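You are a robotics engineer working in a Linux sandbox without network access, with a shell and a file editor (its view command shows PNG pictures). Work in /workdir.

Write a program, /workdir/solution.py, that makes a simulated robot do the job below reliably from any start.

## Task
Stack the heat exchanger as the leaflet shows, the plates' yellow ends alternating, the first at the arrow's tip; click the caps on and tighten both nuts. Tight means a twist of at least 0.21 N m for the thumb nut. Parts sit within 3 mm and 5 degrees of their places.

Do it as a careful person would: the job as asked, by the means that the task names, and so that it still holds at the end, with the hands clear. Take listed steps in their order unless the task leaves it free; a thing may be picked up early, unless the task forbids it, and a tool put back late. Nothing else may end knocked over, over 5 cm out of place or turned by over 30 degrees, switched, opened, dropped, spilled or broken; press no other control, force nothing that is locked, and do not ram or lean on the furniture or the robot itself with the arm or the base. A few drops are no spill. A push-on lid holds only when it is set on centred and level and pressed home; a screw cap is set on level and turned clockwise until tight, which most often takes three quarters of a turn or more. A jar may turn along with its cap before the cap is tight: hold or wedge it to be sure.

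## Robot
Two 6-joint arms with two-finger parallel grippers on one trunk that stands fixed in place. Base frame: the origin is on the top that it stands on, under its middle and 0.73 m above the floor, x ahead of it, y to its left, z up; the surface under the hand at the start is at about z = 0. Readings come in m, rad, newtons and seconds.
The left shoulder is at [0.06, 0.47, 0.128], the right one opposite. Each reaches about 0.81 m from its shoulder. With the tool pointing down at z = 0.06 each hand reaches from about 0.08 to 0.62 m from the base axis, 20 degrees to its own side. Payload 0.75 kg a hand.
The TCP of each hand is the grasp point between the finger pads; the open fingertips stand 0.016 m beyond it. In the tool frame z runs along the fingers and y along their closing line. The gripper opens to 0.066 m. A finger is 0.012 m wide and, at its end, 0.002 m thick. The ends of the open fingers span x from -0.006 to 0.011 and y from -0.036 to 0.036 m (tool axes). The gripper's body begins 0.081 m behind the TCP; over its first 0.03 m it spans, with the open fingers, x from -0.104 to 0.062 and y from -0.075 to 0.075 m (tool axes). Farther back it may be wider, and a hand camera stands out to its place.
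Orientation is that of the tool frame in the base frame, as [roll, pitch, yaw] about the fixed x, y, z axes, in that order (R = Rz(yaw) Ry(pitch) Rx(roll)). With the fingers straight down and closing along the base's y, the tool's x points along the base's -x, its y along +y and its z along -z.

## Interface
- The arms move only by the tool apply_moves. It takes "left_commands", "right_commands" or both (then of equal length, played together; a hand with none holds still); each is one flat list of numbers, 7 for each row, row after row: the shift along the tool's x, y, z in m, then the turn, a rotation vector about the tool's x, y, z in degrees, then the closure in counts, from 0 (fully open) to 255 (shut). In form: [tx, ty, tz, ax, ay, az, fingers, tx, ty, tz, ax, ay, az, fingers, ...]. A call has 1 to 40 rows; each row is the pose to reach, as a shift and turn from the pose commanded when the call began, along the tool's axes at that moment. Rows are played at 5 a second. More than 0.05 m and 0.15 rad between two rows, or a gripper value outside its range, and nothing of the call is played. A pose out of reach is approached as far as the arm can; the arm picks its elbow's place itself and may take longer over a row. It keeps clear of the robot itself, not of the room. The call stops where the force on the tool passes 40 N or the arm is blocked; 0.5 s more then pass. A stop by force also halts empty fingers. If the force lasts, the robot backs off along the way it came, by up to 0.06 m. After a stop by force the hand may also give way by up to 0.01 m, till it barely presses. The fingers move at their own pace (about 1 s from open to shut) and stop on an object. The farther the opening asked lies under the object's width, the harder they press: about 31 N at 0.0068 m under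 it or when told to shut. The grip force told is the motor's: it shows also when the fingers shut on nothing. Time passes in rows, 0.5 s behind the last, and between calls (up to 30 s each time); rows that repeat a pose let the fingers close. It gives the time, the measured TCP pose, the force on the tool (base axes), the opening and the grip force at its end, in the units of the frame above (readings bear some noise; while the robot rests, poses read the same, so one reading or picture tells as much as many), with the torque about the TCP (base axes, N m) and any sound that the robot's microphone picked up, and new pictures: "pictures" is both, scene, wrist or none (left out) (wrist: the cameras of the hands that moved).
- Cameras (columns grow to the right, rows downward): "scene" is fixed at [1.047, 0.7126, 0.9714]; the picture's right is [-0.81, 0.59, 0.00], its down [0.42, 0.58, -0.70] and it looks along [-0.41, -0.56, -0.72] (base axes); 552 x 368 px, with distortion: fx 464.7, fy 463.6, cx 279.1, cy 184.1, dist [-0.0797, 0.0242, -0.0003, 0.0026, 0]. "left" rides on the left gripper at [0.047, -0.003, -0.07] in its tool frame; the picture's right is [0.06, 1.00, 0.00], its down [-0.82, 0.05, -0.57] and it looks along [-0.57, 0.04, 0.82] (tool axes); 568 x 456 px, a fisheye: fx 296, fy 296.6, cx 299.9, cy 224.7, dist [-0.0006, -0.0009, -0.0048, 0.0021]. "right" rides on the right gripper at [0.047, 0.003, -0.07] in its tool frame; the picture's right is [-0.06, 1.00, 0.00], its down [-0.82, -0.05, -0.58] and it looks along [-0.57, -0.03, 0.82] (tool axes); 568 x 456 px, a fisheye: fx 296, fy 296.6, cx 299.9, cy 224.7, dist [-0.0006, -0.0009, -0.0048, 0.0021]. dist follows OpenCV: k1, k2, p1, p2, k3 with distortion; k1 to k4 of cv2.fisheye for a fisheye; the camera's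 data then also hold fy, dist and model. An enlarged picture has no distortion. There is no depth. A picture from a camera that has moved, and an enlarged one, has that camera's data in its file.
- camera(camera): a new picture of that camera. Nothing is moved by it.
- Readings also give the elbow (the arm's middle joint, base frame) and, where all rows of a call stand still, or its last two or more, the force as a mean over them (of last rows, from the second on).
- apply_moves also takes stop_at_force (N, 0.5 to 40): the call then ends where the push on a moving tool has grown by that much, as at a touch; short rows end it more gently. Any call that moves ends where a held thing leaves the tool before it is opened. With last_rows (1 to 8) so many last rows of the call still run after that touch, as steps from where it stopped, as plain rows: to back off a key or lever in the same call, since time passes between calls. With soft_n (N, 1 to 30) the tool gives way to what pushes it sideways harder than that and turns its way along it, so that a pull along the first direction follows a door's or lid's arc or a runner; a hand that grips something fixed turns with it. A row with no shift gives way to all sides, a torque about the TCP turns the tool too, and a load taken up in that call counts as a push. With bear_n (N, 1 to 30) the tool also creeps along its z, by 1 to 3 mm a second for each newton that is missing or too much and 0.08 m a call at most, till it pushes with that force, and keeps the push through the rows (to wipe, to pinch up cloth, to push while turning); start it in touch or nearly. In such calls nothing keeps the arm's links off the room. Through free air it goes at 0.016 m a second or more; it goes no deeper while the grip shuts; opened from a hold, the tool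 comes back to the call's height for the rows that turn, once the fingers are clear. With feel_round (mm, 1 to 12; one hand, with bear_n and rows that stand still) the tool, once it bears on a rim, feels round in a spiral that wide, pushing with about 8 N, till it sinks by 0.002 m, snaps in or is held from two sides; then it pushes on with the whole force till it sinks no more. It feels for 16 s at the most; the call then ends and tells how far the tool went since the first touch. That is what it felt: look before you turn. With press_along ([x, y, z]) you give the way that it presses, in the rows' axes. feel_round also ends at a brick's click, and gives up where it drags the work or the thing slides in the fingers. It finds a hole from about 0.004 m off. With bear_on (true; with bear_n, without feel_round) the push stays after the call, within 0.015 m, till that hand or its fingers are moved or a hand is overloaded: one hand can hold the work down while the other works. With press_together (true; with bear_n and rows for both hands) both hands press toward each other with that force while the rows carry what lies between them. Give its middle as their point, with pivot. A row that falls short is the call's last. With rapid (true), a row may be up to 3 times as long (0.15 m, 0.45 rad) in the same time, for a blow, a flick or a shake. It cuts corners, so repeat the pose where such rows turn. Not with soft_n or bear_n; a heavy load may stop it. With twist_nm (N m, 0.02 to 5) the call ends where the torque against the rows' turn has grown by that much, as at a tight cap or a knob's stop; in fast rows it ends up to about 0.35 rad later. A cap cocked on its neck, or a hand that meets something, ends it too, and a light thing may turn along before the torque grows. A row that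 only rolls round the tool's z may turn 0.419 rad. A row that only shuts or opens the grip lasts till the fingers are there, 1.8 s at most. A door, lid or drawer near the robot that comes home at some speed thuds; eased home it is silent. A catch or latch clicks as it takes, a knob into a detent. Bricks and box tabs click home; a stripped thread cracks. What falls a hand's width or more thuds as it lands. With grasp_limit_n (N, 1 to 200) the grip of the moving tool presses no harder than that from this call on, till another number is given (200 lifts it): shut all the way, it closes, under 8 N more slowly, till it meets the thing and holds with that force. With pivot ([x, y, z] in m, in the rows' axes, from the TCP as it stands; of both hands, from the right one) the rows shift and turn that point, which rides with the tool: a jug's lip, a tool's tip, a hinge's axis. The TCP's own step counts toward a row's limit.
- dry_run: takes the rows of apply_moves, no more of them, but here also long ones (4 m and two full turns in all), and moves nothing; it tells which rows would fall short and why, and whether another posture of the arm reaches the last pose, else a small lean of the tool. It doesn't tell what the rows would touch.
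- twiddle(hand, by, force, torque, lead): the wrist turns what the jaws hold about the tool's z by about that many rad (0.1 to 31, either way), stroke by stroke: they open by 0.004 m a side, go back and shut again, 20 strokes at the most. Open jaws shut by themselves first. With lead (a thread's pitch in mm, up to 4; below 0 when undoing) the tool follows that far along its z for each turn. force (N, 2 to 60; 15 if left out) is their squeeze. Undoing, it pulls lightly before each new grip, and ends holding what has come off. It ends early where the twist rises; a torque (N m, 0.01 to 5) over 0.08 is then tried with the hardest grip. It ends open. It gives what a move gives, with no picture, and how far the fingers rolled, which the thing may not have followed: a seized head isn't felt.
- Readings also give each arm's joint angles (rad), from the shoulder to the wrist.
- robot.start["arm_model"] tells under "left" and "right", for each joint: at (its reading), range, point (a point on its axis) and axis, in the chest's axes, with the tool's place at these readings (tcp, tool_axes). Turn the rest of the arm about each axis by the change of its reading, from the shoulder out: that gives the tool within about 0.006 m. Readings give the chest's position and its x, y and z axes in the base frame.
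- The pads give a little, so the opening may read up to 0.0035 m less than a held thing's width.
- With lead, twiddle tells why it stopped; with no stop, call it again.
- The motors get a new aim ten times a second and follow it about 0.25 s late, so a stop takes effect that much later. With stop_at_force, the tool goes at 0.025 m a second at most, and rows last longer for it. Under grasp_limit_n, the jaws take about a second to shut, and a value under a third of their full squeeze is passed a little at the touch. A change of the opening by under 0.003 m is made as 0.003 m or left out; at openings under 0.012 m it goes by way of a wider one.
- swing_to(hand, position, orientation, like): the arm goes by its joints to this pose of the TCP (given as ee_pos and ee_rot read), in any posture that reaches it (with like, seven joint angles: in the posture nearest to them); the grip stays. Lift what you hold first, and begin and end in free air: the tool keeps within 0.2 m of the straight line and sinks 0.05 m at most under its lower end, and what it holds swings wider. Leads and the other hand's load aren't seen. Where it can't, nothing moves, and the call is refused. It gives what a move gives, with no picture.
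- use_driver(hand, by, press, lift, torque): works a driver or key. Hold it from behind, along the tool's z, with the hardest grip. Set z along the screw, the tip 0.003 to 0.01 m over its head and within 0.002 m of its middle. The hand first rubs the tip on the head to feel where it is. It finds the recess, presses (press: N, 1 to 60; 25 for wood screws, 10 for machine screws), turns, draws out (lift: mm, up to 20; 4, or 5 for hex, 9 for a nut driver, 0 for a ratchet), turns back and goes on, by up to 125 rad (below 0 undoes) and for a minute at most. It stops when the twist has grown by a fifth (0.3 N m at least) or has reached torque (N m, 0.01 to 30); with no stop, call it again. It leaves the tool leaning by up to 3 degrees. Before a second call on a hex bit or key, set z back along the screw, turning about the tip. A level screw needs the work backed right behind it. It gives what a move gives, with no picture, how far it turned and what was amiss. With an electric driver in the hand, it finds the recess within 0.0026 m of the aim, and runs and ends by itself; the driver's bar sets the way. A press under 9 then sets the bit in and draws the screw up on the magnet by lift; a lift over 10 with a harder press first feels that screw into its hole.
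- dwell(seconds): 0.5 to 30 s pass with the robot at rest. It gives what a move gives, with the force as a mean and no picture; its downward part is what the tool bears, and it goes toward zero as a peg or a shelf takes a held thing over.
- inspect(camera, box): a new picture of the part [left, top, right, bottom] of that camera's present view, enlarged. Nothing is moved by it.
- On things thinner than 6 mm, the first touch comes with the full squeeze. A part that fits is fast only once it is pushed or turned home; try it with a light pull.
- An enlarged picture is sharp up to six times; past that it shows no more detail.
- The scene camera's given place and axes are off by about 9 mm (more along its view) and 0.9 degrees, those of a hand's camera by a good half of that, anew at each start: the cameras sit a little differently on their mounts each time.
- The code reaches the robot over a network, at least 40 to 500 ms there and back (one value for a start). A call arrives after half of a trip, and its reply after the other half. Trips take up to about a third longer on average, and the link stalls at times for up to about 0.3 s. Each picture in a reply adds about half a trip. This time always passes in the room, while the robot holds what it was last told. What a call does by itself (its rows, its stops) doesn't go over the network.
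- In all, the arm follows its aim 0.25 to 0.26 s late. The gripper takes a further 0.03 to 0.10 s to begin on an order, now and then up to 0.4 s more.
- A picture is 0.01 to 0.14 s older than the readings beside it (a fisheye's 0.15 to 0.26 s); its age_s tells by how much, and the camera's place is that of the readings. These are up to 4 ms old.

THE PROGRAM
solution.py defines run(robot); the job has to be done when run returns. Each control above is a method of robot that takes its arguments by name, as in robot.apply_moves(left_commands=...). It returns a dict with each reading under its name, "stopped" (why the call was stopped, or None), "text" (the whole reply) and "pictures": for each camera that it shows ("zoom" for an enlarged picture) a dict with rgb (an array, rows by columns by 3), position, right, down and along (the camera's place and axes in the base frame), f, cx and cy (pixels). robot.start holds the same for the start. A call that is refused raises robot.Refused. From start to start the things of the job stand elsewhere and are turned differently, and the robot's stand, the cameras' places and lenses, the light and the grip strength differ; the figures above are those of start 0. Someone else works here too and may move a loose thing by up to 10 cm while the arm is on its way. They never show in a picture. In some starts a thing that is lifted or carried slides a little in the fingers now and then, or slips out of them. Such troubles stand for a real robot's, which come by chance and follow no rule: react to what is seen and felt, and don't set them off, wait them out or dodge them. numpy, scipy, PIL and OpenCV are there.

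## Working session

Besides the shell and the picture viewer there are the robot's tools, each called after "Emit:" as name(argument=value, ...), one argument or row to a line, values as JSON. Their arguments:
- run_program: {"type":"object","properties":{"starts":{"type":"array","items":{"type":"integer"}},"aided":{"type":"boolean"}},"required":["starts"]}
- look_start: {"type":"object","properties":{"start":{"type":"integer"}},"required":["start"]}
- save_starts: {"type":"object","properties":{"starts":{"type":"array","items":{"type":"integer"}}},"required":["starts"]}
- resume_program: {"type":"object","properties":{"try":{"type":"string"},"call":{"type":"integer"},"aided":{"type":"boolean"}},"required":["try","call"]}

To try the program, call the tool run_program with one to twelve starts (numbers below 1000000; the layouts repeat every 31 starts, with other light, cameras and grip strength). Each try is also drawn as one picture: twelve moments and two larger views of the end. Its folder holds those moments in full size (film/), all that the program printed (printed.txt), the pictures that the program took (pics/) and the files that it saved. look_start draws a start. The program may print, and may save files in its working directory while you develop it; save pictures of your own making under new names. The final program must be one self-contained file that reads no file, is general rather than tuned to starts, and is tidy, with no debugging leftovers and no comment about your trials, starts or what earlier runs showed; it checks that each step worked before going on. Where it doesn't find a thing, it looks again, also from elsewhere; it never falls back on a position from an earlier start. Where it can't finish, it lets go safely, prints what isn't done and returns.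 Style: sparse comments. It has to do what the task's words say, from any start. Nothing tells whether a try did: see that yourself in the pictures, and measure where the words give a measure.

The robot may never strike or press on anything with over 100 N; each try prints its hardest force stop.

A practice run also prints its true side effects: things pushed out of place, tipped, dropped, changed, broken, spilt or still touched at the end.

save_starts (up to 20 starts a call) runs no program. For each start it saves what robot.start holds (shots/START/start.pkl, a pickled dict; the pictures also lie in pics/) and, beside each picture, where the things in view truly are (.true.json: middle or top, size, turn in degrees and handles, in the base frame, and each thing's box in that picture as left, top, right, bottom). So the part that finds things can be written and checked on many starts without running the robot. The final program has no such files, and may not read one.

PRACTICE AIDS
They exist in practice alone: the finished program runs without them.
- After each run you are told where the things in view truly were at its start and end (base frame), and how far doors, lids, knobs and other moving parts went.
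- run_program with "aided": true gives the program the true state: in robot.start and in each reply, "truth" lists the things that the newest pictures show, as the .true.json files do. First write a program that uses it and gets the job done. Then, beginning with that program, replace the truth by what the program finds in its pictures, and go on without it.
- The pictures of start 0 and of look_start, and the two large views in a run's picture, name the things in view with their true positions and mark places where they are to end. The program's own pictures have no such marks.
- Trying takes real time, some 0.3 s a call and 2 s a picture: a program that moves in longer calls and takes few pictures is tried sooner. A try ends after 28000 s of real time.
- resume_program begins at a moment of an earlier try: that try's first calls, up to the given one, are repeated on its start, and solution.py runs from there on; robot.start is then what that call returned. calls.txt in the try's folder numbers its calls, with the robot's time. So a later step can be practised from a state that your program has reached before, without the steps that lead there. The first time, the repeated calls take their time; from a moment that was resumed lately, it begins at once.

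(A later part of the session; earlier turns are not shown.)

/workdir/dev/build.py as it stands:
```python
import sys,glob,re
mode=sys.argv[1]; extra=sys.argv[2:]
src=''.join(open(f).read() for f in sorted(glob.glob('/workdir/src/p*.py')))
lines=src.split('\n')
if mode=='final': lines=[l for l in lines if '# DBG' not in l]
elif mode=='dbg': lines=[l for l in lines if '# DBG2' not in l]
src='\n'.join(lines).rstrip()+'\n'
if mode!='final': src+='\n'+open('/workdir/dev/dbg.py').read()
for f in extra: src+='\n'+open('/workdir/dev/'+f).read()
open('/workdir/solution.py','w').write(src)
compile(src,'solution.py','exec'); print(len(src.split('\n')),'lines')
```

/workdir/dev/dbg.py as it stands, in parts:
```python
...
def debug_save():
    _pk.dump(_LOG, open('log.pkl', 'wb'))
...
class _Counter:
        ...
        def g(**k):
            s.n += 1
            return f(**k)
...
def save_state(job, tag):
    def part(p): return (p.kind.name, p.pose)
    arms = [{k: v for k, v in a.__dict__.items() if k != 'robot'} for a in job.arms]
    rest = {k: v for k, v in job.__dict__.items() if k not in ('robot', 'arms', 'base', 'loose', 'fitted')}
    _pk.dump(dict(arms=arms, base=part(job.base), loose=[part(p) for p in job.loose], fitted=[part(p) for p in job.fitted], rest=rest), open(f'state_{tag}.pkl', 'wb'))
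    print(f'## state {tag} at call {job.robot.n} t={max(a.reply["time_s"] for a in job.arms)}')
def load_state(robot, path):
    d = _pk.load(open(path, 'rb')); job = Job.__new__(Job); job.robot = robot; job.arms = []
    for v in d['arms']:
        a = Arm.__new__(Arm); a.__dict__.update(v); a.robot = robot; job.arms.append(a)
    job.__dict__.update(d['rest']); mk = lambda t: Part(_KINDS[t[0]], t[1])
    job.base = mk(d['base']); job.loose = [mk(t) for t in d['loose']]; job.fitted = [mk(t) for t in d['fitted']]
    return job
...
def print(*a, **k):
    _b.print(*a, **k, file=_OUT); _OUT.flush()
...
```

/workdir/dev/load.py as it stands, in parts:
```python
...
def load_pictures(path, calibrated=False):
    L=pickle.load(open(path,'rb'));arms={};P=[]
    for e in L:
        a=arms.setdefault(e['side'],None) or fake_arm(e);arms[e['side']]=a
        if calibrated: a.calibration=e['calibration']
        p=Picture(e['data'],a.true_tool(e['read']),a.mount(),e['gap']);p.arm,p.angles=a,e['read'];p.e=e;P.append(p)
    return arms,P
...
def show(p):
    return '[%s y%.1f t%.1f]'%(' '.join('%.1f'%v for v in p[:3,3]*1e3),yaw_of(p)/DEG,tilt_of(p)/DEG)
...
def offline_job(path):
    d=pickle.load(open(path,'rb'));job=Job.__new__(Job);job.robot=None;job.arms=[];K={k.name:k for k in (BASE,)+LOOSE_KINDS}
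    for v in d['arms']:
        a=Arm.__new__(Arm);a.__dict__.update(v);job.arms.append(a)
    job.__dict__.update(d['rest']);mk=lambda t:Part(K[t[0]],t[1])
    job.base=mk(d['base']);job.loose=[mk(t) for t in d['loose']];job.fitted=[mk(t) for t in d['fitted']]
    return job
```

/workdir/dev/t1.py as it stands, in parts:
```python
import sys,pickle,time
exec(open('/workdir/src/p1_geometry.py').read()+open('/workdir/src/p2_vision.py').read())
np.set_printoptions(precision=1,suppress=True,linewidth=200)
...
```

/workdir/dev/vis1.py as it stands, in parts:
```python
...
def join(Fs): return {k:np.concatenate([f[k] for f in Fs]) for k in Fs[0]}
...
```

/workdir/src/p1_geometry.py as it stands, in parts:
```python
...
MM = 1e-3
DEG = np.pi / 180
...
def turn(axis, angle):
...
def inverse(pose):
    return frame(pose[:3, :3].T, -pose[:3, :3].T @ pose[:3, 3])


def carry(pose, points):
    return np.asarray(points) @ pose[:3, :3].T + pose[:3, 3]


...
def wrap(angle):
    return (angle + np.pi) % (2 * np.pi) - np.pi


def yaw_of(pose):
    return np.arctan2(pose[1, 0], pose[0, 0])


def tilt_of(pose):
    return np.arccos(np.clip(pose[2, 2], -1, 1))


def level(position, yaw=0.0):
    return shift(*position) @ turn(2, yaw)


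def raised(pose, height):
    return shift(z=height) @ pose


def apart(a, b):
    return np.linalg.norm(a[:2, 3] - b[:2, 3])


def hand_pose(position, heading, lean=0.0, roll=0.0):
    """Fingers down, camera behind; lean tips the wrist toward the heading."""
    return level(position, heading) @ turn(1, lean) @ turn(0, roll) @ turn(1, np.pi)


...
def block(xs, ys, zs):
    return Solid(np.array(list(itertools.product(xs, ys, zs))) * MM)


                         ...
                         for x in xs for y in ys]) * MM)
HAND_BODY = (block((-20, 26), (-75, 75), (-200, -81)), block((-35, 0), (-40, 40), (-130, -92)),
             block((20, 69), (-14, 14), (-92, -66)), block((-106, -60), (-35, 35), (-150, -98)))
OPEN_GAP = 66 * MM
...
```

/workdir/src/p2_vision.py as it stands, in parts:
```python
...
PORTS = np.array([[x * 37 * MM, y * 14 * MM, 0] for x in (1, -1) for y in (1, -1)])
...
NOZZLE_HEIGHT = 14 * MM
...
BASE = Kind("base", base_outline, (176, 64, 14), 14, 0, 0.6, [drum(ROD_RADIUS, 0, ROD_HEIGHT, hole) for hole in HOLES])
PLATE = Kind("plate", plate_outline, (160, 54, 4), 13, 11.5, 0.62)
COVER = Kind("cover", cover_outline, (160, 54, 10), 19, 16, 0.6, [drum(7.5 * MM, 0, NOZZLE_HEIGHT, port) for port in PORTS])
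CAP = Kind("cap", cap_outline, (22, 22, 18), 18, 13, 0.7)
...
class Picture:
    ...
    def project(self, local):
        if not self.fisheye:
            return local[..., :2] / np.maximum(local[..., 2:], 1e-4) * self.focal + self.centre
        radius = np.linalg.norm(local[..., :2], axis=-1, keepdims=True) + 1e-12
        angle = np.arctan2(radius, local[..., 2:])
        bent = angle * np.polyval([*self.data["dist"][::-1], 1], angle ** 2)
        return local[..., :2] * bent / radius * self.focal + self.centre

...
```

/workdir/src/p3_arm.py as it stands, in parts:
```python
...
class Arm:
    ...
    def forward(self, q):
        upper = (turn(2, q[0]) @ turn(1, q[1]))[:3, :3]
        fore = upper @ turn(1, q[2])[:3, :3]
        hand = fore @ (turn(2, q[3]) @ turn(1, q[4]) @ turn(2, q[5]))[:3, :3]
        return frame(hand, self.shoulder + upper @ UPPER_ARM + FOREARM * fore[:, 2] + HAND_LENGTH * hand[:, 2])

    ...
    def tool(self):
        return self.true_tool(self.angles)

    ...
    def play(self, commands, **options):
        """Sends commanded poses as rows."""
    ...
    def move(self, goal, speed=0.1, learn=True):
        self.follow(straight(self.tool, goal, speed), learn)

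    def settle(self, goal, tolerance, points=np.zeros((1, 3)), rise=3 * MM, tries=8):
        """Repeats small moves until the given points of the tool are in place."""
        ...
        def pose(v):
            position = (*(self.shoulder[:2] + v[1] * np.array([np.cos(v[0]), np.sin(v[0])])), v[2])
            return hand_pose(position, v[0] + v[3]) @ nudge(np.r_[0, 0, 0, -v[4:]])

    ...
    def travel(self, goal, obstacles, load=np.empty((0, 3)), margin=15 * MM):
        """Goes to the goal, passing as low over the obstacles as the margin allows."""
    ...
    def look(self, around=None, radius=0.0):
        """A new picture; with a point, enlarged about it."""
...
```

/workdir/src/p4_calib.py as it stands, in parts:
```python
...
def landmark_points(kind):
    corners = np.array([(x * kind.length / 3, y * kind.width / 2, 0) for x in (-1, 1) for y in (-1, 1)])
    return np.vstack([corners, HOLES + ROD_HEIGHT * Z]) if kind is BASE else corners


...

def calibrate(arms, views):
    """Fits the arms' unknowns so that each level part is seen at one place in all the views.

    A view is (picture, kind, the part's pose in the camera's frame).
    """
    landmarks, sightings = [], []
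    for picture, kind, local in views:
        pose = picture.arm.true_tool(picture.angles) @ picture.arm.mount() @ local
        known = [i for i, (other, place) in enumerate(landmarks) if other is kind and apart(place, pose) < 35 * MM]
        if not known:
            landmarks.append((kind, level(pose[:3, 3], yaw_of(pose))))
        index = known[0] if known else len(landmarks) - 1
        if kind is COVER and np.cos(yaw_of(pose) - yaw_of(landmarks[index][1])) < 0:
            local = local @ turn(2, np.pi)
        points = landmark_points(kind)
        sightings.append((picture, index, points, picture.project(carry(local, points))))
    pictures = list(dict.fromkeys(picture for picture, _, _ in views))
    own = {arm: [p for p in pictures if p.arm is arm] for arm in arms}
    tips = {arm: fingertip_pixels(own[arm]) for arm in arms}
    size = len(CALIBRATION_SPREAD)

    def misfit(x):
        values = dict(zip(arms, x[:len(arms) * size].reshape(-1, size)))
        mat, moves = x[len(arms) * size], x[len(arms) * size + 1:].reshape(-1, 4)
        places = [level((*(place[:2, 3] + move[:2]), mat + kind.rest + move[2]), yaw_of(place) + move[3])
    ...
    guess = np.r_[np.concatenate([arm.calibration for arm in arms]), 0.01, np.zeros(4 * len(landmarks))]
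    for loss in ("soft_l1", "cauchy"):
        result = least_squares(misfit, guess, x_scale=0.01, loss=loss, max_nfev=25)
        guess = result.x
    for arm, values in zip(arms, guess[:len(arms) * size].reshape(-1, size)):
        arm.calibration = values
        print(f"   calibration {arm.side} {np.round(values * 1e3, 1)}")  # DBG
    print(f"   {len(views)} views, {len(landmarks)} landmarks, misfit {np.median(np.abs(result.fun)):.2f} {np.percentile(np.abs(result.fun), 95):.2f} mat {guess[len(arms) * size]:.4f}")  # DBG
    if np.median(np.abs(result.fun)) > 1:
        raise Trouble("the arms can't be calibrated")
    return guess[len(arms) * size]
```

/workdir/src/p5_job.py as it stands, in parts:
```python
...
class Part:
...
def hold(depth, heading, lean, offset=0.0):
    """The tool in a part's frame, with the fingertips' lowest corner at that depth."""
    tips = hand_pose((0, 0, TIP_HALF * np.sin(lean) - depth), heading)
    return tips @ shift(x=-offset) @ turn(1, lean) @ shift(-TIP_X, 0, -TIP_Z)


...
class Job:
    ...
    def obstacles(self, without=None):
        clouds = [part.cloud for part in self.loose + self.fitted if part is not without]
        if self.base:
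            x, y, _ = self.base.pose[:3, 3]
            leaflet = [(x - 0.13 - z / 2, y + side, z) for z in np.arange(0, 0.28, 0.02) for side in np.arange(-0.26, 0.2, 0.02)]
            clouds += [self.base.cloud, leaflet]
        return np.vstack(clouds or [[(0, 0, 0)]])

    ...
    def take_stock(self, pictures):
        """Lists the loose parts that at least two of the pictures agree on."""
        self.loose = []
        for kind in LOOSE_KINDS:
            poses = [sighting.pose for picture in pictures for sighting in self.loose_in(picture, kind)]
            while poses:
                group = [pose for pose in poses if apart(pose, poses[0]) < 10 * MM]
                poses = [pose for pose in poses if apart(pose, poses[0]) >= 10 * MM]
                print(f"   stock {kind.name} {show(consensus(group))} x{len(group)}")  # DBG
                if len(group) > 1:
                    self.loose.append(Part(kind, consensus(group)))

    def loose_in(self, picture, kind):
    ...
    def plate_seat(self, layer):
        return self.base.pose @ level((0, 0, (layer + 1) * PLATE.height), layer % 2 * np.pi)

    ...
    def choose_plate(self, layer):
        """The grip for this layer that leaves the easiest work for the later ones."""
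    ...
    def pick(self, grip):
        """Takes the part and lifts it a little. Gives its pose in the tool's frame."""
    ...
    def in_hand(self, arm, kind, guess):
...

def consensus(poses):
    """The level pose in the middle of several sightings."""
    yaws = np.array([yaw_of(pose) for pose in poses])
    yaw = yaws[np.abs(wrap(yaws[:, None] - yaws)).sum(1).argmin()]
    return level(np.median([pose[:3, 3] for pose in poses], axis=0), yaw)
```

```bash
cd /workdir; cat > /tmp/a.py <<'E'
exec(open('/workdir/dev/load.py').read())
for run in ['018_start3']:
    arms,P=load_pictures(f'/workdir/runs/{run}/log.pkl')
    P=P[:22]
    views=pickle.load(open(f'/tmp/views_{run}.pkl','rb'))
    for i,p in enumerate(P): print(i,p.arm.side,' '.join(k[:2]+show(p.pose@l) for j,k,l in views if j==i))
E
python3 /tmp/a.py; head -5 runs/018_start3/out.txt; head -5 runs/018_start0/out.txt;head -5 runs/018_start6/out.txt
```

```text
0 left pl[411.1 440.1 20.1 y177.5 t4.1] pl[407.7 357.0 21.7 y177.5 t3.5] pl[400.8 190.7 24.6 y177.9 t3.1] pl[404.3 274.0 23.3 y-2.5 t3.6]
1 left pl[410.2 436.3 20.7 y177.7 t3.2] pl[403.5 270.2 21.6 y-2.5 t3.2] pl[406.9 353.3 21.3 y177.6 t3.1] pl[400.2 187.0 22.0 y178.1 t3.1]
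2 left ba[401.2 34.3 19.1 y-92.5 t2.9] pl[411.4 277.4 21.4 y-2.4 t3.2] pl[407.9 194.3 20.2 y177.6 t3.1] co[571.0 126.8 16.1 y87.7 t2.9] co[205.1 273.1 14.2 y87.9 t13.7]
3 left ba[409.9 36.0 20.7 y-92.7 t2.5] co[579.9 128.4 22.0 y87.2 t2.3]
4 left pl[414.7 201.9 18.1 y178.7 t4.0] pl[416.6 285.0 20.6 y-1.3 t3.6] co[578.8 137.7 11.7 y88.4 t3.7]
5 left ba[400.3 35.4 27.7 y-92.7 t3.4] pl[411.4 279.3 23.5 y-2.7 t3.4] pl[415.3 362.4 22.5 y177.3 t3.6] pl[407.6 196.2 24.7 y177.1 t3.7] pl[419.2 445.3 21.4 y177.2 t3.5]
6 left pl[412.0 284.8 17.0 y-2.5 t3.2] pl[408.6 201.6 14.8 y177.6 t2.6] co[571.9 134.0 10.7 y87.3 t2.9]
7 left ba[411.9 42.3 17.0 y-93.2 t1.9] pl[420.6 202.1 19.0 y176.7 t1.9] pl[425.3 285.3 20.0 y-2.9 t2.4] pl[571.2 -66.8 9.4 y-93.2 t2.4]
8 left pl[420.3 365.9 19.3 y176.5 t2.0] pl[415.2 282.8 20.1 y-3.5 t2.0] co[571.9 129.8 20.9 y86.3 t1.4]
9 left pl[403.7 363.2 23.7 y177.8 t3.5] pl[400.5 280.0 24.4 y-2.2 t3.6] pl[397.4 196.8 25.4 y177.8 t3.5]
10 left pl[403.7 280.4 20.0 y-2.8 t3.1] pl[411.9 446.3 18.5 y177.2 t3.1] pl[407.8 363.4 19.2 y177.2 t3.2]
11 right pl[418.5 -384.0 20.0 y-0.1 t3.6]
12 right pl[417.7 -384.7 20.8 y-0.1 t3.6]
13 right ba[420.8 28.3 14.3 y-90.2 t3.2] pl[418.5 -297.0 21.7 y179.8 t3.0] pl[419.0 -214.1 19.8 y-0.3 t3.3] pl[419.5 -130.9 17.3 y-0.1 t2.6]
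14 right ba[420.0 32.3 17.9 y-90.7 t2.7] pl[417.5 -127.6 20.3 y-0.7 t2.8]
15 right pl[420.6 -209.7 23.6 y0.2 t3.0] pl[421.0 -292.8 24.6 y-179.8 t2.7]
16 right pl[418.1 -297.3 19.3 y179.6 t2.1] pl[418.7 -214.1 16.4 y-0.3 t3.2] pl[417.5 -380.3 22.3 y-0.5 t2.2]
17 right pl[421.2 -296.0 23.9 y-180.0 t1.7] pl[421.1 -212.8 22.3 y0.0 t2.4]
18 right ba[420.1 33.3 20.5 y-90.7 t2.4] pl[418.1 -126.8 22.2 y-0.7 t1.8] pl[417.2 -209.9 23.1 y-0.8 t1.8]
19 right pl[418.8 -129.7 15.0 y-0.6 t2.3] pl[415.7 -379.4 22.3 y-0.9 t2.2] pl[416.9 -296.0 20.0 y179.2 t1.7]
20 right pl[420.7 -382.8 22.5 y-0.2 t2.8] pl[421.3 -216.6 17.7 y-0.2 t2.8] pl[420.9 -299.8 19.8 y179.7 t2.4] pl[421.4 -133.3 15.2 y-0.1 t2.7]
21 right pl[420.3 -382.6 23.0 y-0.3 t1.6] pl[420.8 -299.7 20.1 y179.7 t2.3]
   fingers [-6.5  2.   6.1 -1.3  8.8 -0.6] 0.90
   fingers [-1.6  2.   1.3  2.5 10.2 -0.9] 0.93
   calibration left [-19.7   8.1  -9.2  17.  -50.2 -49.7   5.3 -33.3  -2.1   2.   -0.9  -2.6  -7.8  -7.   -5.9  -0.9]
   calibration right [-33.3   0.2  -2.9  38.1  24.7 -22.5  -8.8 -27.3  -0.1   2.9  -1.8  -1.   -1.   -6.5  -0.3   1.6]
   66 views, 12 landmarks, misfit 0.19 0.65 mat 0.0107
   fingers [-3.5 -2.8  4.8 -0.8  9.5  0.4] 0.96
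   fingers [ 4.9 -0.  -3.3  3.3 10.1 -0. ] 0.92
   calibration left [ 13.4   6.2 -15.3 -41.4 -35.1  36.7  -2.4  -0.5   0.4   4.    3.7  -0.4  -5.2  -5.5  -6.3  -1.7]
   calibration right [ -7.1   6.  -11.8 -11.2 -16.6   3.5  -5.  -13.4   1.7   1.8  -0.5   2.1   5.8  -0.9   8.3   3. ]
   59 views, 11 landmarks, misfit 0.16 0.59 mat 0.0120
   fingers [-8.6 -1.4 11.6  3.6  7.1 -6.8] 0.87
   fingers [-3.6 -0.9  3.6  5.5  9.7 -7.5] 0.90
   calibration left [-13.1   6.2 -12.7  25.8  -1.5  29.5  -5.4  -3.3  -2.3   3.8   2.4  -1.8 -13.7 -13.9  -3.9   6.9]
   calibration right [-12.8   0.1  -3.9  12.8  22.4   8.4 -10.   -5.   -1.5   0.9   0.2  -0.8  -4.6   0.3   5.    9.8]
   62 views, 11 landmarks, misfit 0.16 0.56 mat 0.0117
```

```bash
cd /workdir; python3 - <<'E'
import re
p='src/p1_geometry.py';s=open(p).read()
s=s.replace('''HAND_BODY = (block((-20, 26), (-75, 75), (-200, -81)), block((-35, 0), (-40, 40), (-130, -92)),
             block((20, 69), (-14, 14), (-92, -66)), block((-106, -60), (-35, 35), (-150, -98)))''','''HAND_BODY = (block((-20, 26), (-75, 75), (-200, -81)), block((-106, 0), (-40, 40), (-150, -82)),
             block((20, 69), (-14, 14), (-92, -66)))''')
s=s.replace('''def hand_pose(position''','''def groups(poses, radius):
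    """Lists of the indices of poses that lie together."""
    left, found = list(range(len(poses))), []
    while left:
        near = max(([j for j in left if apart(poses[i], poses[j]) < radius] for i in left), key=len)
        found.append(near)
        left = [i for i in left if i not in near]
    return found


def consensus(poses):
    """The level pose in the middle of several sightings."""
    yaws = np.array([yaw_of(pose) for pose in poses])
    yaw = yaws[np.abs(wrap(yaws[:, None] - yaws)).sum(1).argmin()]
    return level(np.median([pose[:3, 3] for pose in poses], axis=0), yaw)


def hand_pose(position''')
open(p,'w').write(s)
p='src/p5_job.py';s=open(p).read()
s=s[:s.index('\n\ndef consensus')]
s=s.replace('''            while poses:
                group = [pose for pose in poses if apart(pose, poses[0]) < 10 * MM]
                poses = [pose for pose in poses if apart(pose, poses[0]) >= 10 * MM]
                print(f"   stock {kind.name} {show(consensus(group))} x{len(group)}")  # DBG
                if len(group) > 1:
                    self.loose.append(Part(kind, consensus(group)))
''','''            for group in groups(poses, 10 * MM):
                print(f"   stock {kind.name} {show(consensus([poses[i] for i in group]))} x{len(group)}")  # DBG
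                if len(group) > 1:
                    self.loose.append(Part(kind, consensus([poses[i] for i in group])))
''')
open(p,'w').write(s)
p='src/p4_calib.py';s=open(p).read()
a=s.index('def calibrate(');b=s.index('    pictures = list(dict.fromkeys')
s=s[:a]+'''def find_landmarks(views):
    """The parts seen more than once, and for each sighting the pixels of some of the part's points."""
    landmarks, sightings = [], []
    for kind in (BASE, PLATE, COVER):
        seen = [(picture, local) for picture, other, local in views if other is kind and tilt_of(picture.pose @ local) < 10 * DEG]
        poses, points = [picture.pose @ local for picture, local in seen], landmark_points(kind)
        for group in groups(poses, 35 * MM):
            if len(group) < 2:
                continue
            place = consensus([poses[i] for i in group])
            for (picture, local), half_turn in itertools.product([seen[i] for i in group], (0, 1) if kind is COVER else (0,)):
                local = local @ turn(2, half_turn * np.pi)
                if abs(wrap(yaw_of(picture.pose @ local) - yaw_of(place))) < 15 * DEG:
                    sightings.append((picture, len(landmarks), points, picture.project(carry(local, points))))
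            landmarks.append((kind, place))
    return landmarks, sightings


def calibrate(arms, views):
    """Fits the arms' unknowns so that each level part is seen at one place in all the views.

    A view is (picture, kind, the part's pose in the camera's frame). Gives the height of the mat.
    """
    landmarks, sightings = find_landmarks(views)
'''+s[b:]
s=s.replace("if np.median(np.abs(result.fun)) > 1:","if np.percentile(np.abs(result.fun), 85) > 1.5:")
open(p,'w').write(s)
E
cat > /tmp/a.py <<'E'
exec(open('/workdir/dev/load.py').read())
K={k.name:k for k in (BASE,PLATE,COVER)}
for run in ['018_start5','018_start3']:
    arms,P=load_pictures(f'/workdir/runs/{run}/log.pkl')
    views=[(P[i],K[k],l) for i,k,l in pickle.load(open(f'/tmp/views_{run}.pkl','rb'))]
    calibrate(list(arms.values()),views)
job=offline_job('/workdir/runs/018_start0/state_survey.pkl')
for layer in range(9):
    t=time.time();g=job.choose_plate(layer)
    print(layer,g.arm.side,'%.0f'%g.cost,show(g.part.pose),'lean %.0f'%(180-tilt_of(g.pick)/DEG),g.pick[:3,3]*1e3,time.time()-t)
    job.loose.remove(g.part);job.fitted.append(Part(PLATE,job.plate_seat(layer)))
E
python3 /tmp/a.py
```

```text
   fingers [-2.8  2.3 -4.2 -1.1 11.   0.9] 0.92
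   fingers [-2.1 -3.   4.2  2.   8.7  2.3] 0.93
   calibration left [  3.    5.   -4.6  19.8  10.4 -43.7   1.   -4.9   0.5   2.9  -2.6  -4.7   2.2  -0.8   4.1  -1.1]
   calibration right [ 23.2   5.2  -9.1 -38.4 -31.3  15.6  -7.4  -9.4  -0.4   1.6   2.1  -0.2  -4.5  -8.6   8.5   0.5]
   57 views, 11 landmarks, misfit 0.16 0.63 mat 0.0114
   fingers [-6.5  2.   6.1 -1.3  8.8 -0.6] 0.90
   fingers [-1.6  2.   1.3  2.5 10.2 -0.9] 0.93
   calibration left [-19.7   8.5  -9.4  17.  -50.1 -49.7   5.1 -32.4  -2.1   2.   -0.8  -2.6  -7.8  -7.   -6.   -0.9]
   calibration right [-33.3   0.3  -2.8  38.1  24.6 -22.5  -8.7 -27.5  -0.2   3.   -1.8  -1.   -0.9  -6.4  -0.4   1.5]
   66 views, 10 landmarks, misfit 0.19 0.62 mat 0.0106
0 left 37 [426.7 437.0 25.2 y179.7 t0.0] lean 8 [-6.19  0.    4.48] 2.545185089111328
1 left 35 [426.0 270.7 24.9 y-0.2 t0.0] lean 12 [7.24 0.   4.36] 2.2974367141723633
2 right 79 [590.5 -73.5 23.9 y-90.3 t0.0] lean 32 [31.87  0.    2.67] 1.8520209789276123
3 right 41 [422.6 -299.7 24.9 y179.6 t0.0] lean 20 [-19.23   0.     3.88] 1.649355411529541
4 right 41 [422.0 -382.9 25.6 y-0.5 t0.0] lean 20 [19.23  0.    3.88] 1.2987890243530273
5 right 49 [423.8 -133.3 24.9 y-0.3 t0.0] lean 20 [-19.23   0.     3.88] 0.9926254749298096
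6 left 35 [426.4 354.0 25.3 y179.8 t0.0] lean 12 [-7.24  0.    4.36] 0.6697845458984375
7 right 50 [423.2 -216.5 25.2 y-0.4 t0.0] lean 20 [-19.23   0.     3.88] 0.3750178813934326
8 left 35 [425.7 187.5 25.0 y179.8 t0.0] lean 12 [-7.24  0.    4.36] 0.17130231857299805
```

```bash
cd /workdir; python3 dev/build.py dbg e7.py
```

```text
1197 lines
```

Emit:
run_program(
  starts=[3,5,6],
)

```text
start 3: the program ran to its end; ended at 565 s after 236 calls; force stops 0; side effects: none; picture: runs/019_start3/film.png
truly, at the start (base frame, m): chevron plate middle [0.415, -0.13, 0.023], turned 180.0 degrees; chevron plate middle [0.415, -0.213, 0.023], turned 180.0 degrees; chevron plate middle [0.415, -0.296, 0.023], turned 0.0 degrees; chevron plate middle [0.415, -0.379, 0.023], turned 180.0 degrees; chevron plate middle [0.415, 0.19, 0.023], turned 0.0 degrees; chevron plate middle [0.415, 0.273, 0.023], turned 180.0 degrees; chevron plate middle [0.415, 0.356, 0.023], turned 0.0 degrees; chevron plate middle [0.415, 0.439, 0.023], turned 0.0 degrees; chevron plate middle [0.58, -0.07, 0.023], turned 90.0 degrees; cover plate middle [0.58, 0.13, 0.033], turned 90.0 degrees; spacer sleeve middle [0.555, -0.21, 0.025], turned 90.0 degrees; spacer sleeve middle [0.555, -0.265, 0.025], turned 90.0 degrees; thumb nut middle [0.555, -0.325, 0.019], turned 90.0 degrees; thumb nut middle [0.617, -0.325, 0.019], turned 90.0 degrees; port cap middle [0.55, 0.27, 0.021], turned 90.0 degrees; port cap middle [0.55, 0.325, 0.021], turned 90.0 degrees
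truly, at the end (base frame, m): chevron plate middle [0.416, 0.03, 0.048], turned -90.0 degrees; chevron plate middle [0.415, 0.03, 0.056], turned -90.0 degrees; chevron plate middle [0.416, 0.03, 0.04], turned -90.0 degrees; chevron plate middle [0.415, 0.03, 0.044], turned 90.0 degrees; chevron plate middle [0.416, 0.03, 0.052], turned 90.0 degrees; chevron plate middle [0.416, 0.03, 0.032], turned -90.0 degrees; chevron plate middle [0.416, 0.03, 0.036], turned 90.0 degrees; chevron plate middle [0.415, 0.03, 0.028], turned 90.0 degrees; chevron plate middle [0.58, -0.07, 0.023], turned 90.0 degrees; cover plate middle [0.58, 0.13, 0.033], turned 90.0 degrees; spacer sleeve middle [0.555, -0.21, 0.025], turned 90.0 degrees; spacer sleeve middle [0.555, -0.265, 0.025], turned 90.0 degrees; thumb nut middle [0.555, -0.325, 0.019], turned 90.0 degrees; thumb nut middle [0.617, -0.325, 0.019], turned 90.0 degrees; port cap middle [0.55, 0.27, 0.021], turned 90.0 degrees; port cap middle [0.55, 0.325, 0.021], turned 90.0 degrees
.arm.side} cost {grip.cost:.0f} {show(grip.part.pose)} lean {180 - tilt_of(grip.pick) / DEG:.0f}")  # DBG
                            ^^^^^^^^
AttributeError: 'NoneType' object has no attribute 'arm'

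start 5: the program ran to its end; ended at 610 s after 322 calls; force stops 0; side effects: hx cap2 is still touched; picture: runs/019_start5/film.png
truly, at the start (base frame, m): chevron plate middle [0.415, -0.13, 0.023], turned 180.0 degrees; chevron plate middle [0.415, -0.213, 0.023], turned 180.0 degrees; chevron plate middle [0.415, -0.296, 0.023], turned 0.0 degrees; chevron plate middle [0.415, -0.379, 0.023], turned 180.0 degrees; chevron plate middle [0.415, 0.19, 0.023], turned 0.0 degrees; chevron plate middle [0.415, 0.273, 0.023], turned 180.0 degrees; chevron plate middle [0.415, 0.356, 0.023], turned 0.0 degrees; chevron plate middle [0.415, 0.439, 0.023], turned 0.0 degrees; chevron plate middle [0.58, -0.07, 0.023], turned 90.0 degrees; cover plate middle [0.58, 0.13, 0.033], turned 90.0 degrees; spacer sleeve middle [0.555, -0.21, 0.025], turned 90.0 degrees; spacer sleeve middle [0.555, -0.265, 0.025], turned 90.0 degrees; thumb nut middle [0.555, -0.325, 0.019], turned 90.0 degrees; thumb nut middle [0.617, -0.325, 0.019], turned 90.0 degrees; port cap middle [0.55, 0.27, 0.021], turned 90.0 degrees; port cap middle [0.55, 0.325, 0.021], turned 90.0 degrees
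truly, at the end (base frame, m): chevron plate middle [0.415, 0.029, 0.048], turned -90.0 degrees; chevron plate middle [0.415, 0.029, 0.056], turned -90.0 degrees; chevron plate middle [0.415, 0.029, 0.04], turned -90.0 degrees; chevron plate middle [0.416, 0.03, 0.044], turned 90.0 degrees; chevron plate middle [0.416, 0.03, 0.06], turned 90.0 degrees; chevron plate middle [0.416, 0.03, 0.032], turned -90.0 degrees; chevron plate middle [0.416, 0.03, 0.052], turned 90.0 degrees; chevron plate middle [0.414, 0.03, 0.028], turned 90.0 degrees; chevron plate middle [0.415, 0.03, 0.036], turned 90.0 degrees; cover plate middle [0.416, 0.03, 0.074], turned 90.0 degrees; spacer sleeve middle [0.555, -0.21, 0.025], turned 90.0 degrees; spacer sleeve middle [0.555, -0.265, 0.025], turned 90.0 degrees; thumb nut middle [0.555, -0.325, 0.019], turned 90.0 degrees; thumb nut middle [0.617, -0.325, 0.019], turned 90.0 degrees; port cap middle [0.55, 0.27, 0.021], turned 90.0 degrees; port cap middle [0.43, -0.007, 0.082], turned -120.0 degrees

start 6: the program ran to its end; ended at 619 s after 332 calls; force stops 0; side effects: hx cap2 is still touched; picture: runs/019_start6/film.png
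truly, at the start (base frame, m): chevron plate middle [0.415, -0.13, 0.023], turned 180.0 degrees; chevron plate middle [0.415, -0.213, 0.023], turned 180.0 degrees; chevron plate middle [0.415, -0.296, 0.023], turned 0.0 degrees; chevron plate middle [0.415, -0.379, 0.023], turned 180.0 degrees; chevron plate middle [0.415, 0.19, 0.023], turned 0.0 degrees; chevron plate middle [0.415, 0.273, 0.023], turned 180.0 degrees; chevron plate middle [0.415, 0.356, 0.023], turned 0.0 degrees; chevron plate middle [0.415, 0.439, 0.023], turned 0.0 degrees; chevron plate middle [0.58, -0.07, 0.023], turned 90.0 degrees; cover plate middle [0.58, 0.13, 0.033], turned 90.0 degrees; spacer sleeve middle [0.555, -0.21, 0.025], turned 90.0 degrees; spacer sleeve middle [0.555, -0.265, 0.025], turned 90.0 degrees; thumb nut middle [0.555, -0.325, 0.019], turned 90.0 degrees; thumb nut middle [0.617, -0.325, 0.019], turned 90.0 degrees; port cap middle [0.55, 0.27, 0.021], turned 90.0 degrees; port cap middle [0.55, 0.325, 0.021], turned 90.0 degrees
truly, at the end (base frame, m): chevron plate middle [0.415, 0.029, 0.048], turned -90.0 degrees; chevron plate middle [0.416, 0.029, 0.056], turned -90.0 degrees; chevron plate middle [0.415, 0.03, 0.04], turned -90.0 degrees; chevron plate middle [0.415, 0.03, 0.044], turned 90.0 degrees; chevron plate middle [0.415, 0.029, 0.06], turned 90.0 degrees; chevron plate middle [0.415, 0.029, 0.032], turned -90.0 degrees; chevron plate middle [0.415, 0.029, 0.052], turned 90.0 degrees; chevron plate middle [0.415, 0.029, 0.028], turned 90.0 degrees; chevron plate middle [0.415, 0.03, 0.036], turned 90.0 degrees; cover plate middle [0.416, 0.029, 0.074], turned 90.0 degrees; spacer sleeve middle [0.555, -0.21, 0.025], turned 90.0 degrees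; spacer sleeve middle [0.555, -0.265, 0.025], turned 90.0 degrees; thumb nut middle [0.555, -0.325, 0.019], turned 90.0 degrees; thumb nut middle [0.617, -0.325, 0.019], turned 90.0 degrees; port cap middle [0.55, 0.27, 0.021], turned 90.0 degrees; port cap middle [0.43, -0.008, 0.081], turned -119.0 degrees
```

```bash
cd /workdir; for s in 5 6; do sed -n '/^cover: /,$p' runs/019_start$s/out.txt | cut -c1-170; done; grep -n "layer\|stock plate\|new " runs/019_start3/out.txt
```

```text
cover: left cost 50 [582.2 134.0 28.8 y90.1 t0.0] lean 28 headings -90 -90
   before grip [581.4 134.2 29.8 y90.3 t0.4] -> [581.1 134.0 29.7 y90.2 t0.5] s0.76 v0.90
   gripped gap 53.5 force [-4.24  2.37  1.43] off [-0.3  0.4  0.6 -0.  -0.1 -3.5]
   in hand [-0.  -0.4  0.8 23.9 -6.1 -1. ] s0.69 v0.74 bite 16.8 gap 53.5 force [ 4.16 -3.35 -1.84]
   hover [[0.5, 0.0, -0.2], [0.2, 0.0, -0.4]]
   in hand [ 0.1  0.  -0.  -3.9  1.1  0.2] s0.70 v0.74 bite 16.8 gap 53.5 force [ 0.47 -0.6  -1.02]
   entered [[-0.1, 0.3, -17.1], [0.3, 0.3, -16.4]]
   in hand [-0.  -0.  -0.1  0.8  1.  -1. ] s0.66 v0.74 bite 16.7 gap 53.5 force [ 0.38 -0.42  0.61]
   placed [-0.4  0.7  0.8 -6.3 -0.9 -3.9] 0.7377622377622378
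## state cover at call 275 t=550.9
cover [418.0 33.3 71.8 y-89.9 t0.3]
[432.0 -3.7 89.8 y0.0 t0.0]
cap: left cost 37 [550.9 329.7 28.6 y0.0 t0.0] lean 24 headings 105 -105
[404.0 -3.8 89.7 y0.0 t0.0]
cap: left cost 24 [550.9 329.7 28.6 y0.0 t0.0] lean 12 headings 165 -15
[431.9 70.3 90.0 y0.0 t0.0]
cap: left cost 6 [550.9 329.7 28.6 y0.0 t0.0] lean 0 headings 165 150
[403.9 70.2 89.9 y0.0 t0.0]
cap: left cost 8 [550.9 329.7 28.6 y0.0 t0.0] lean 0 headings 165 -150
cap: left cost 37 [550.9 329.7 28.6 y0.0 t0.0] lean 24 headings 105 -105
   before grip [550.3 330.0 27.7 y-0.0 t0.0] -> [550.3 329.8 26.8 y0.0 t0.1] s1.00 v1.00
   gripped gap 20.2 force [-3.81  1.77  1.35] off [-0.   0.1 -1.1  2.  -0.3 -3.5]
## state cap_held at call 285 t=574.3
   in hand [-0.6 -0.4 -0.7 -0.5  0.   0. ] s1.00 v0.69 bite 12.3 gap 20.2 force [ 7.25 -6.06  0.72]
cover now [-0.45  0.15  0.34 -0.4  -0.89 -2.57] 0.673202614379085 0.5425531914893617
0 cap [-0.36 -0.24 12.51] cmd-z 29.1 F [ 6.5 -6.1  0.3] gap 0.0202
1 cap [-0.46 -0.04 11.91] cmd-z 28.2 F [ 6.1 -6.   0.5] gap 0.0202
2 cap [-0.7   0.47  9.62] cmd-z 29.0 F [ 6.4 -6.8  1.2] gap 0.0202
3 cap [-0.39  0.56  9.82] cmd-z 27.3 F [ 4.6 -4.6  1.7] gap 0.0202
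   in hand [ 0.   0.  -0.1  0.1 -0.   0. ] s1.00 v0.69 bite 12.3 gap 20.2 force [ 4.6 -4.6  1.7]
4 cap [-0.32  0.96  7.12] cmd-z 28.5 F [ 5.8 -5.7  0.3] gap 0.0202
5 cap [-0.03  0.86  7.34] cmd-z 26.8 F [ 4.3 -4.5  0.7] gap 0.0202
6 cap [-0.02  0.75  5.94] cmd-z 26.7 F [ 5.3 -5.6  1. ] gap 0.0202
7 cap [-0.34  0.95  4.54] cmd-z 26.6 F [ 5.2 -6.2  0.6] gap 0.0202
   in hand [ 0.   0.  -0.1  0.  -0.   0. ] s1.00 v0.69 bite 12.3 gap 20.2 force [ 5.2 -6.2  0.6]
8 cap [-0.15  0.95  4.64] cmd-z 25.0 F [ 4.2 -5.  -0.5] gap 0.0202
9 cap [0.13 0.85 3.65] cmd-z 24.5 F [ 5.9 -5.4  1. ] gap 0.0202
10 cap [-0.47  0.83  1.05] cmd-z 25.6 F [ 5.9 -5.7  0. ] gap 0.0202
11 cap [-0.57  0.83  1.15] cmd-z 24.0 F [ 2.9 -5.1 -0.4] gap 0.0202
   in hand [ 0.  -0.  -0.   0.1 -0.   0. ] s1.00 v0.69 bite 12.3 gap 20.2 force [ 2.9 -5.1 -0.4]
12 cap [-0.2   0.72 -0.52] cmd-z 24.2 F [ 5.6 -6.3  3.8] gap 0.0202
13 cap [-0.13  0.5  -0.6 ] cmd-z 22.8 F [ 5.6 -4.2  3.3] gap 0.0202
14 cap [-0.02  0.39 -0.58] cmd-z 21.3 F [ 5.6 -5.6  3.3] gap 0.0202
15 cap [ 0.08  0.17 -0.66] cmd-z 19.9 F [ 5.2 -5.7  4.4] gap 0.0202
   in hand [ 0. -0. -0.  0. -0.  0.] s1.00 v0.69 bite 12.3 gap 20.2 force [ 5.2 -5.7  4.4]
16 cap [ 0.15  0.17 -0.65] cmd-z 18.4 F [ 5.8 -4.6  4.5] gap 0.0202
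17 cap [ 0.06  0.25 -0.64] cmd-z 16.9 F [ 4.1 -4.5  5.7] gap 0.0202
18 cap [ 0.05  0.14 -0.72] cmd-z 15.5 F [ 4.5 -3.4  5.8] gap 0.0202
19 cap [ 0.16  0.03 -0.72] cmd-z 14.0 F [ 4.6 -3.5  6.5] gap 0.0202
   in hand [ 0.   0.  -0.   0.1 -0.   0. ] s1.00 v0.69 bite 12.3 gap 20.2 force [ 4.6 -3.5  6.5]
20 cap [ 0.06  0.09 -0.79] cmd-z 12.6 F [ 4.1 -3.1  7.6] gap 0.0202
21 cap [-0.07 -0.01 -0.87] cmd-z 11.2 F [ 3.9 -3.9  8. ] gap 0.0202
22 cap [ 0.02 -0.12 -0.96] cmd-z 9.8 F [ 3.9 -3.4  8.6] gap 0.0202
23 cap [ 0.03 -0.22 -0.96] cmd-z 8.3 F [ 3.5 -2.8  8. ] gap 0.0202
   in hand [ 0.   0.  -0.   0.1 -0.   0. ] s1.00 v0.69 bite 12.3 gap 20.2 force [ 3.5 -2.8  8. ]
24 cap [ 0.12 -0.34 -1.05] cmd-z 6.9 F [ 3.6 -2.5  9.3] gap 0.0202
cover: left cost 51 [582.5 127.4 29.8 y89.5 t0.0] lean 28 headings -91 -90
   before grip [581.5 127.6 31.6 y89.6 t0.6] -> [581.6 127.6 31.4 y89.7 t0.7] s0.80 v0.86
   gripped gap 53.6 force [ 3.32 -1.15  1.21] off [-1.2  0.2  0.2  2.2 -1.   2.2]
   in hand [ 0.5 -0.3  0.7  8.7 -6.9 -0.6] s0.69 v0.74 bite 16.6 gap 53.6 force [ 1.83 -1.2  -2.79]
   hover [[0.7, 0.2, 0.6], [0.6, 0.2, 0.8]]
   in hand [ 0.1  0.  -0.  -3.2  6.2  0.5] s0.69 v0.74 bite 16.7 gap 53.6 force [ 0.57 -2.28 -0.19]
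   entered [[-0.5, 0.4, -15.8], [-0.9, 0.4, -14.8]]
   in hand [ 0.2 -0.2  0.2 21.9 -1.6 -1.4] s0.70 v0.75 bite 16.9 gap 53.6 force [0.42 0.   1.  ]
   placed [ 0.5  0.3  0.5 13.3  5.3  1. ] 0.7622377622377622
## state cover at call 283 t=558.1
cover [416.4 28.1 71.4 y-90.3 t1.2]
[429.8 -9.0 89.7 y0.0 t0.0]
cap: left cost 38 [553.9 323.4 28.8 y-0.0 t0.0] lean 24 headings 105 -105
[401.8 -8.9 89.1 y0.0 t0.0]
cap: left cost 26 [553.9 323.4 28.8 y-0.0 t0.0] lean 12 headings 165 -15
[430.2 65.0 89.8 y0.0 t0.0]
cap: left cost 9 [553.9 323.4 28.8 y-0.0 t0.0] lean 0 headings 165 150
[402.2 65.1 89.2 y0.0 t0.0]
cap: left cost 8 [553.9 323.4 28.8 y-0.0 t0.0] lean 0 headings 165 -150
cap: left cost 38 [553.9 323.4 28.8 y-0.0 t0.0] lean 24 headings 105 -105
   before grip [552.7 323.9 28.2 y-0.0 t0.0] -> [553.3 323.6 28.3 y-0.0 t0.0] s1.00 v1.00
   gripped gap 19.9 force [-3.15  1.54  2.21] off [ 0.2 -1.2  0.4  4.1  0.4  0.7]
## state cap_held at call 292 t=579.5
   in hand [-0.3  0.7  0.6  0.6 -0.1 -0. ] s1.00 v0.67 bite 13.6 gap 19.9 force [ 6.58 -6.06  1.05]
cover now [-0.38 -0.11  0.31 -0.26 -0.05  0.8 ] 0.7769784172661871 0.486013986013986
0 cap [ 0.03  0.3  12.96] cmd-z 11.3 F [-0.3  0.3 -0.5] gap 0.0199
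1 cap [-0.07  0.3  12.76] cmd-z 10.0 F [ 1.1 -1.2  0.7] gap 0.0199
2 cap [-0.53  0.98  9.23] cmd-z 12.0 F [ 3.6 -3.1  1.9] gap 0.0199
3 cap [-0.53  0.98  8.23] cmd-z 11.5 F [ 3.6 -2.7  1.2] gap 0.0199
   in hand [ 0.   0.   0.2  0.2 -0.  -0. ] s1.00 v0.67 bite 13.8 gap 19.9 force [ 3.6 -2.7  1.2]
4 cap [-0.65  0.99  8.03] cmd-z 10.2 F [0.  0.7 0.1] gap 0.0199
5 cap [-0.24  0.57  8.05] cmd-z 8.7 F [ 1.7 -2.   1.2] gap 0.0199
6 cap [-0.35  0.77  5.95] cmd-z 9.3 F [ 2.4 -2.5  1.8] gap 0.0199
7 cap [-0.56  1.07  3.03] cmd-z 10.7 F [ 3.7 -2.5  1.1] gap 0.0199
   in hand [ 0.   0.   0.2  0.2 -0.  -0. ] s1.00 v0.67 bite 13.8 gap 19.9 force [ 3.7 -2.5  1.1]
8 cap [-0.66  1.27  1.83] cmd-z 10.4 F [ 2.6 -2.8  2. ] gap 0.0199
9 cap [-0.88  1.27  0.13] cmd-z 10.6 F [ 3.9 -3.8  1.8] gap 0.0199
10 cap [-0.87  1.26 -0.07] cmd-z 9.3 F [ 0.6 -0.6  1.1] gap 0.0199
11 cap [-0.27  0.96 -0.46] cmd-z 8.2 F [ 2.3 -1.5  0.5] gap 0.0199
   in hand [ 0.   0.   0.2  0.2 -0.1 -0. ] s1.00 v0.67 bite 13.8 gap 19.9 force [ 2.3 -1.5  0.5]
12 cap [-0.09  0.44 -0.83] cmd-z 7.1 F [ 3.1 -2.4  6.8] gap 0.0199
13 cap [ 0.11  0.22 -1.4 ] cmd-z 6.2 F [ 5.4 -1.8 11.1] gap 0.0199
14 cap [ 0.2   0.12 -1.3 ] cmd-z 4.6 F [ 4.6 -2.6  9.1] gap 0.0199
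15 cap [ 0.39  0.02 -1.39] cmd-z 3.2 F [ 3.4 -2.5 10.4] gap 0.0199
   in hand [ 0.   0.   0.3  0.2 -0.1 -0. ] s1.00 v0.67 bite 13.8 gap 19.9 force [ 3.4 -2.5 10.4]
16 cap [ 0.49 -0.09 -1.38] cmd-z 1.7 F [ 2.8 -0.9 10.9] gap 0.0199
17 cap [ 0.5  -0.11 -1.56] cmd-z 0.4 F [ 4.1 -2.5 11.9] gap 0.0199
18 cap [ 0.28 -0.12 -1.54] cmd-z -1.1 F [ 5.5 -2.7 11.7] gap 0.0199
19 cap [ 0.19 -0.13 -1.62] cmd-z -2.5 F [ 5.3 -2.1 11.8] gap 0.0199
   in hand [ 0.   0.   0.3  0.3 -0.1 -0. ] s1.00 v0.67 bite 13.8 gap 19.9 force [ 5.3 -2.1 11.8]
20 cap [ 0.17 -0.24 -1.71] cmd-z -3.9 F [ 4.6 -2.2 13.9] gap 0.0199
21 cap [ 0.35 -0.34 -1.79] cmd-z -5.3 F [ 4.3 -2.  14.1] gap 0.0199
22 cap [ 0.35 -0.35 -1.79] cmd-z -6.8 F [ 3.  -1.9 14.2] gap 0.0199
23 cap [ 0.54 -0.44 -1.79] cmd-z -8.3 F [ 3.4 -1.3 14.5] gap 0.0199
   in hand [ 0.   0.   0.3  0.3 -0.1 -0. ] s1.00 v0.67 bite 13.9 gap 19.9 force [ 3.4 -1.3 14.5]
24 cap [ 0.72 -0.75 -2.07] cmd-z -9.5 F [ 2.7  0.1 15.5] gap 0.0199
6:   stock plate [423.9 268.6 24.6 y-0.9 t0.0] x10
7:   stock plate [414.2 -301.5 24.6 y178.8 t0.0] x8
8:   stock plate [422.7 185.3 24.5 y179.1 t0.0] x7
9:   stock plate [425.1 351.7 24.6 y179.2 t0.0] x6
10:   stock plate [417.4 -135.1 24.8 y-1.0 t0.0] x6
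11:   stock plate [412.5 -384.6 25.3 y-1.2 t0.0] x6
12:   stock plate [415.8 -218.3 25.1 y-1.1 t0.0] x6
13:   stock plate [426.4 434.8 24.5 y179.1 t0.0] x3
14:   stock plate [584.4 -77.4 24.9 y-90.8 t0.0] x1
28:layer 0: left cost 36 [426.4 434.8 24.5 y179.1 t0.0] lean 8
40:layer 1: left cost 35 [423.9 268.6 24.6 y-0.9 t0.0] lean 8
52:layer 2: left cost 34 [425.1 351.7 24.6 y179.2 t0.0] lean 8
64:layer 3: right cost 41 [414.2 -301.5 24.6 y178.8 t0.0] lean 20
76:layer 4: right cost 41 [412.5 -384.6 25.3 y-1.2 t0.0] lean 20
88:layer 5: right cost 49 [417.4 -135.1 24.8 y-1.0 t0.0] lean 20
100:layer 6: left cost 35 [422.7 185.3 24.5 y179.1 t0.0] lean 8
112:layer 7: right cost 50 [415.8 -218.3 25.1 y-1.1 t0.0] lean 24
128:    print(f"layer {layer}: {grip.arm.side} cost {grip.cost:.0f} {show(grip.part.pose)} lean {180 - tilt_of(grip.pick) / DEG:.0f}")  # DBG
```

```bash
cd /workdir; cat > dev/e11.py <<'E'
def run(robot):
    import traceback
    job=load_state(_Counter(robot),'/workdir/runs/019_start6/state_cap_held.pkl');job.robot.n=292
    try:
        cover=job.fitted[-1];arm=job.arms[0]
        seat=level(carry(cover.pose,PORTS[0]+CAP.height*Z))
        held=inverse(hold(CAP.depth,-105*DEG,24*DEG))
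        above=raised(seat,NOZZLE_HEIGHT+6*MM)
        arm.travel(raised(above,10*MM)@inverse(held),job.obstacles(),carry(held,CAP.cloud))
        held=job.in_hand(arm,CAP,held)
        arm.move(above@inverse(held));arm.settle(above@inverse(held),.5*MM,held[None,:3,3])
        arm.look(seat[:3,3],.04)
        arm.move(raised(seat,0*MM)@inverse(held),speed=.02,learn=False)
        arm.look(seat[:3,3],.04)
        print(arm.reply['text'],arm.reply.keys())
        save_state(job,'cap_on')
        for k in range(25):
            arm.play([raised(arm.command,-5*MM)]*3)
            print(k,'cap',((arm.tool@held)[:3,3]-seat[:3,3])*1e3,'cmd-z %.1f'%((arm.command[2,3]-arm.forward(arm.angles)[2,3])*1e3),'F',arm.force,'gap',arm.gap)
            if k%3==2: job.in_hand(arm,CAP,held)
            if arm.force[2]>30: break
        arm.look(seat[:3,3],.04)
        print(arm.reply['text'])
        arm.move(raised(seat,0*MM)@inverse(held),speed=.02,learn=False)
        for k in range(8):
            arm.play([raised(arm.command,3*MM)]*3)
            print(k,'up cap',((arm.tool@held)[:3,3]-seat[:3,3])*1e3,'cmd-z %.1f'%((arm.command[2,3]-arm.forward(arm.angles)[2,3])*1e3),'F',arm.force,'gap',arm.gap)
    except Exception: print(traceback.format_exc()); _b.print(traceback.format_exc()[-200:])
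    debug_save()
E
python3 dev/build.py dbg e11.py; sed -n 290,294p runs/019_start6/calls.txt | cut -c1-150
```

```text
1195 lines
290 576.8 s apply_moves
291 578.1 s apply_moves
292 579.5 s apply_moves
293 587.7 s apply_moves
294 587.7 s inspect
```

Emit:
resume_program(
  try="019_start6",
  call=292,
)

```text
start 6: the program ran to its end; ended at 586 s after 1 calls; force stops 0; side effects: hx cap2 is still touched; picture: runs/020_start6/film.png
truly, at the start (base frame, m): chevron plate middle [0.415, -0.13, 0.023], turned 180.0 degrees; chevron plate middle [0.415, -0.213, 0.023], turned 180.0 degrees; chevron plate middle [0.415, -0.296, 0.023], turned 0.0 degrees; chevron plate middle [0.415, -0.379, 0.023], turned 180.0 degrees; chevron plate middle [0.415, 0.19, 0.023], turned 0.0 degrees; chevron plate middle [0.415, 0.273, 0.023], turned 180.0 degrees; chevron plate middle [0.415, 0.356, 0.023], turned 0.0 degrees; chevron plate middle [0.415, 0.439, 0.023], turned 0.0 degrees; chevron plate middle [0.58, -0.07, 0.023], turned 90.0 degrees; cover plate middle [0.58, 0.13, 0.033], turned 90.0 degrees; spacer sleeve middle [0.555, -0.21, 0.025], turned 90.0 degrees; spacer sleeve middle [0.555, -0.265, 0.025], turned 90.0 degrees; thumb nut middle [0.555, -0.325, 0.019], turned 90.0 degrees; thumb nut middle [0.617, -0.325, 0.019], turned 90.0 degrees; port cap middle [0.55, 0.27, 0.021], turned 90.0 degrees; port cap middle [0.55, 0.325, 0.021], turned 90.0 degrees
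truly, at the end (base frame, m): chevron plate middle [0.416, 0.029, 0.048], turned -90.0 degrees; chevron plate middle [0.416, 0.03, 0.056], turned -90.0 degrees; chevron plate middle [0.415, 0.03, 0.04], turned -90.0 degrees; chevron plate middle [0.415, 0.03, 0.044], turned 90.0 degrees; chevron plate middle [0.415, 0.03, 0.06], turned 90.0 degrees; chevron plate middle [0.415, 0.03, 0.032], turned -90.0 degrees; chevron plate middle [0.415, 0.03, 0.052], turned 90.0 degrees; chevron plate middle [0.415, 0.029, 0.028], turned 90.0 degrees; chevron plate middle [0.415, 0.03, 0.036], turned 90.0 degrees; cover plate middle [0.416, 0.03, 0.074], turned 90.0 degrees; spacer sleeve middle [0.555, -0.21, 0.025], turned 90.0 degrees; spacer sleeve middle [0.555, -0.265, 0.025], turned 90.0 degrees; thumb nut middle [0.555, -0.325, 0.019], turned 90.0 degrees; thumb nut middle [0.617, -0.325, 0.019], turned 90.0 degrees; port cap middle [0.55, 0.27, 0.021], turned 90.0 degrees; port cap middle [0.61, 0.325, 0.021], turned 90.0 degrees
^^^^^^^^^^^^^^^^
  File "solution.py", line 719, in travel
    raise Trouble(f"the {self.side} hand didn't get to where it was sent")
<run_path>.Trouble: the left hand didn't get to where it was sent
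```

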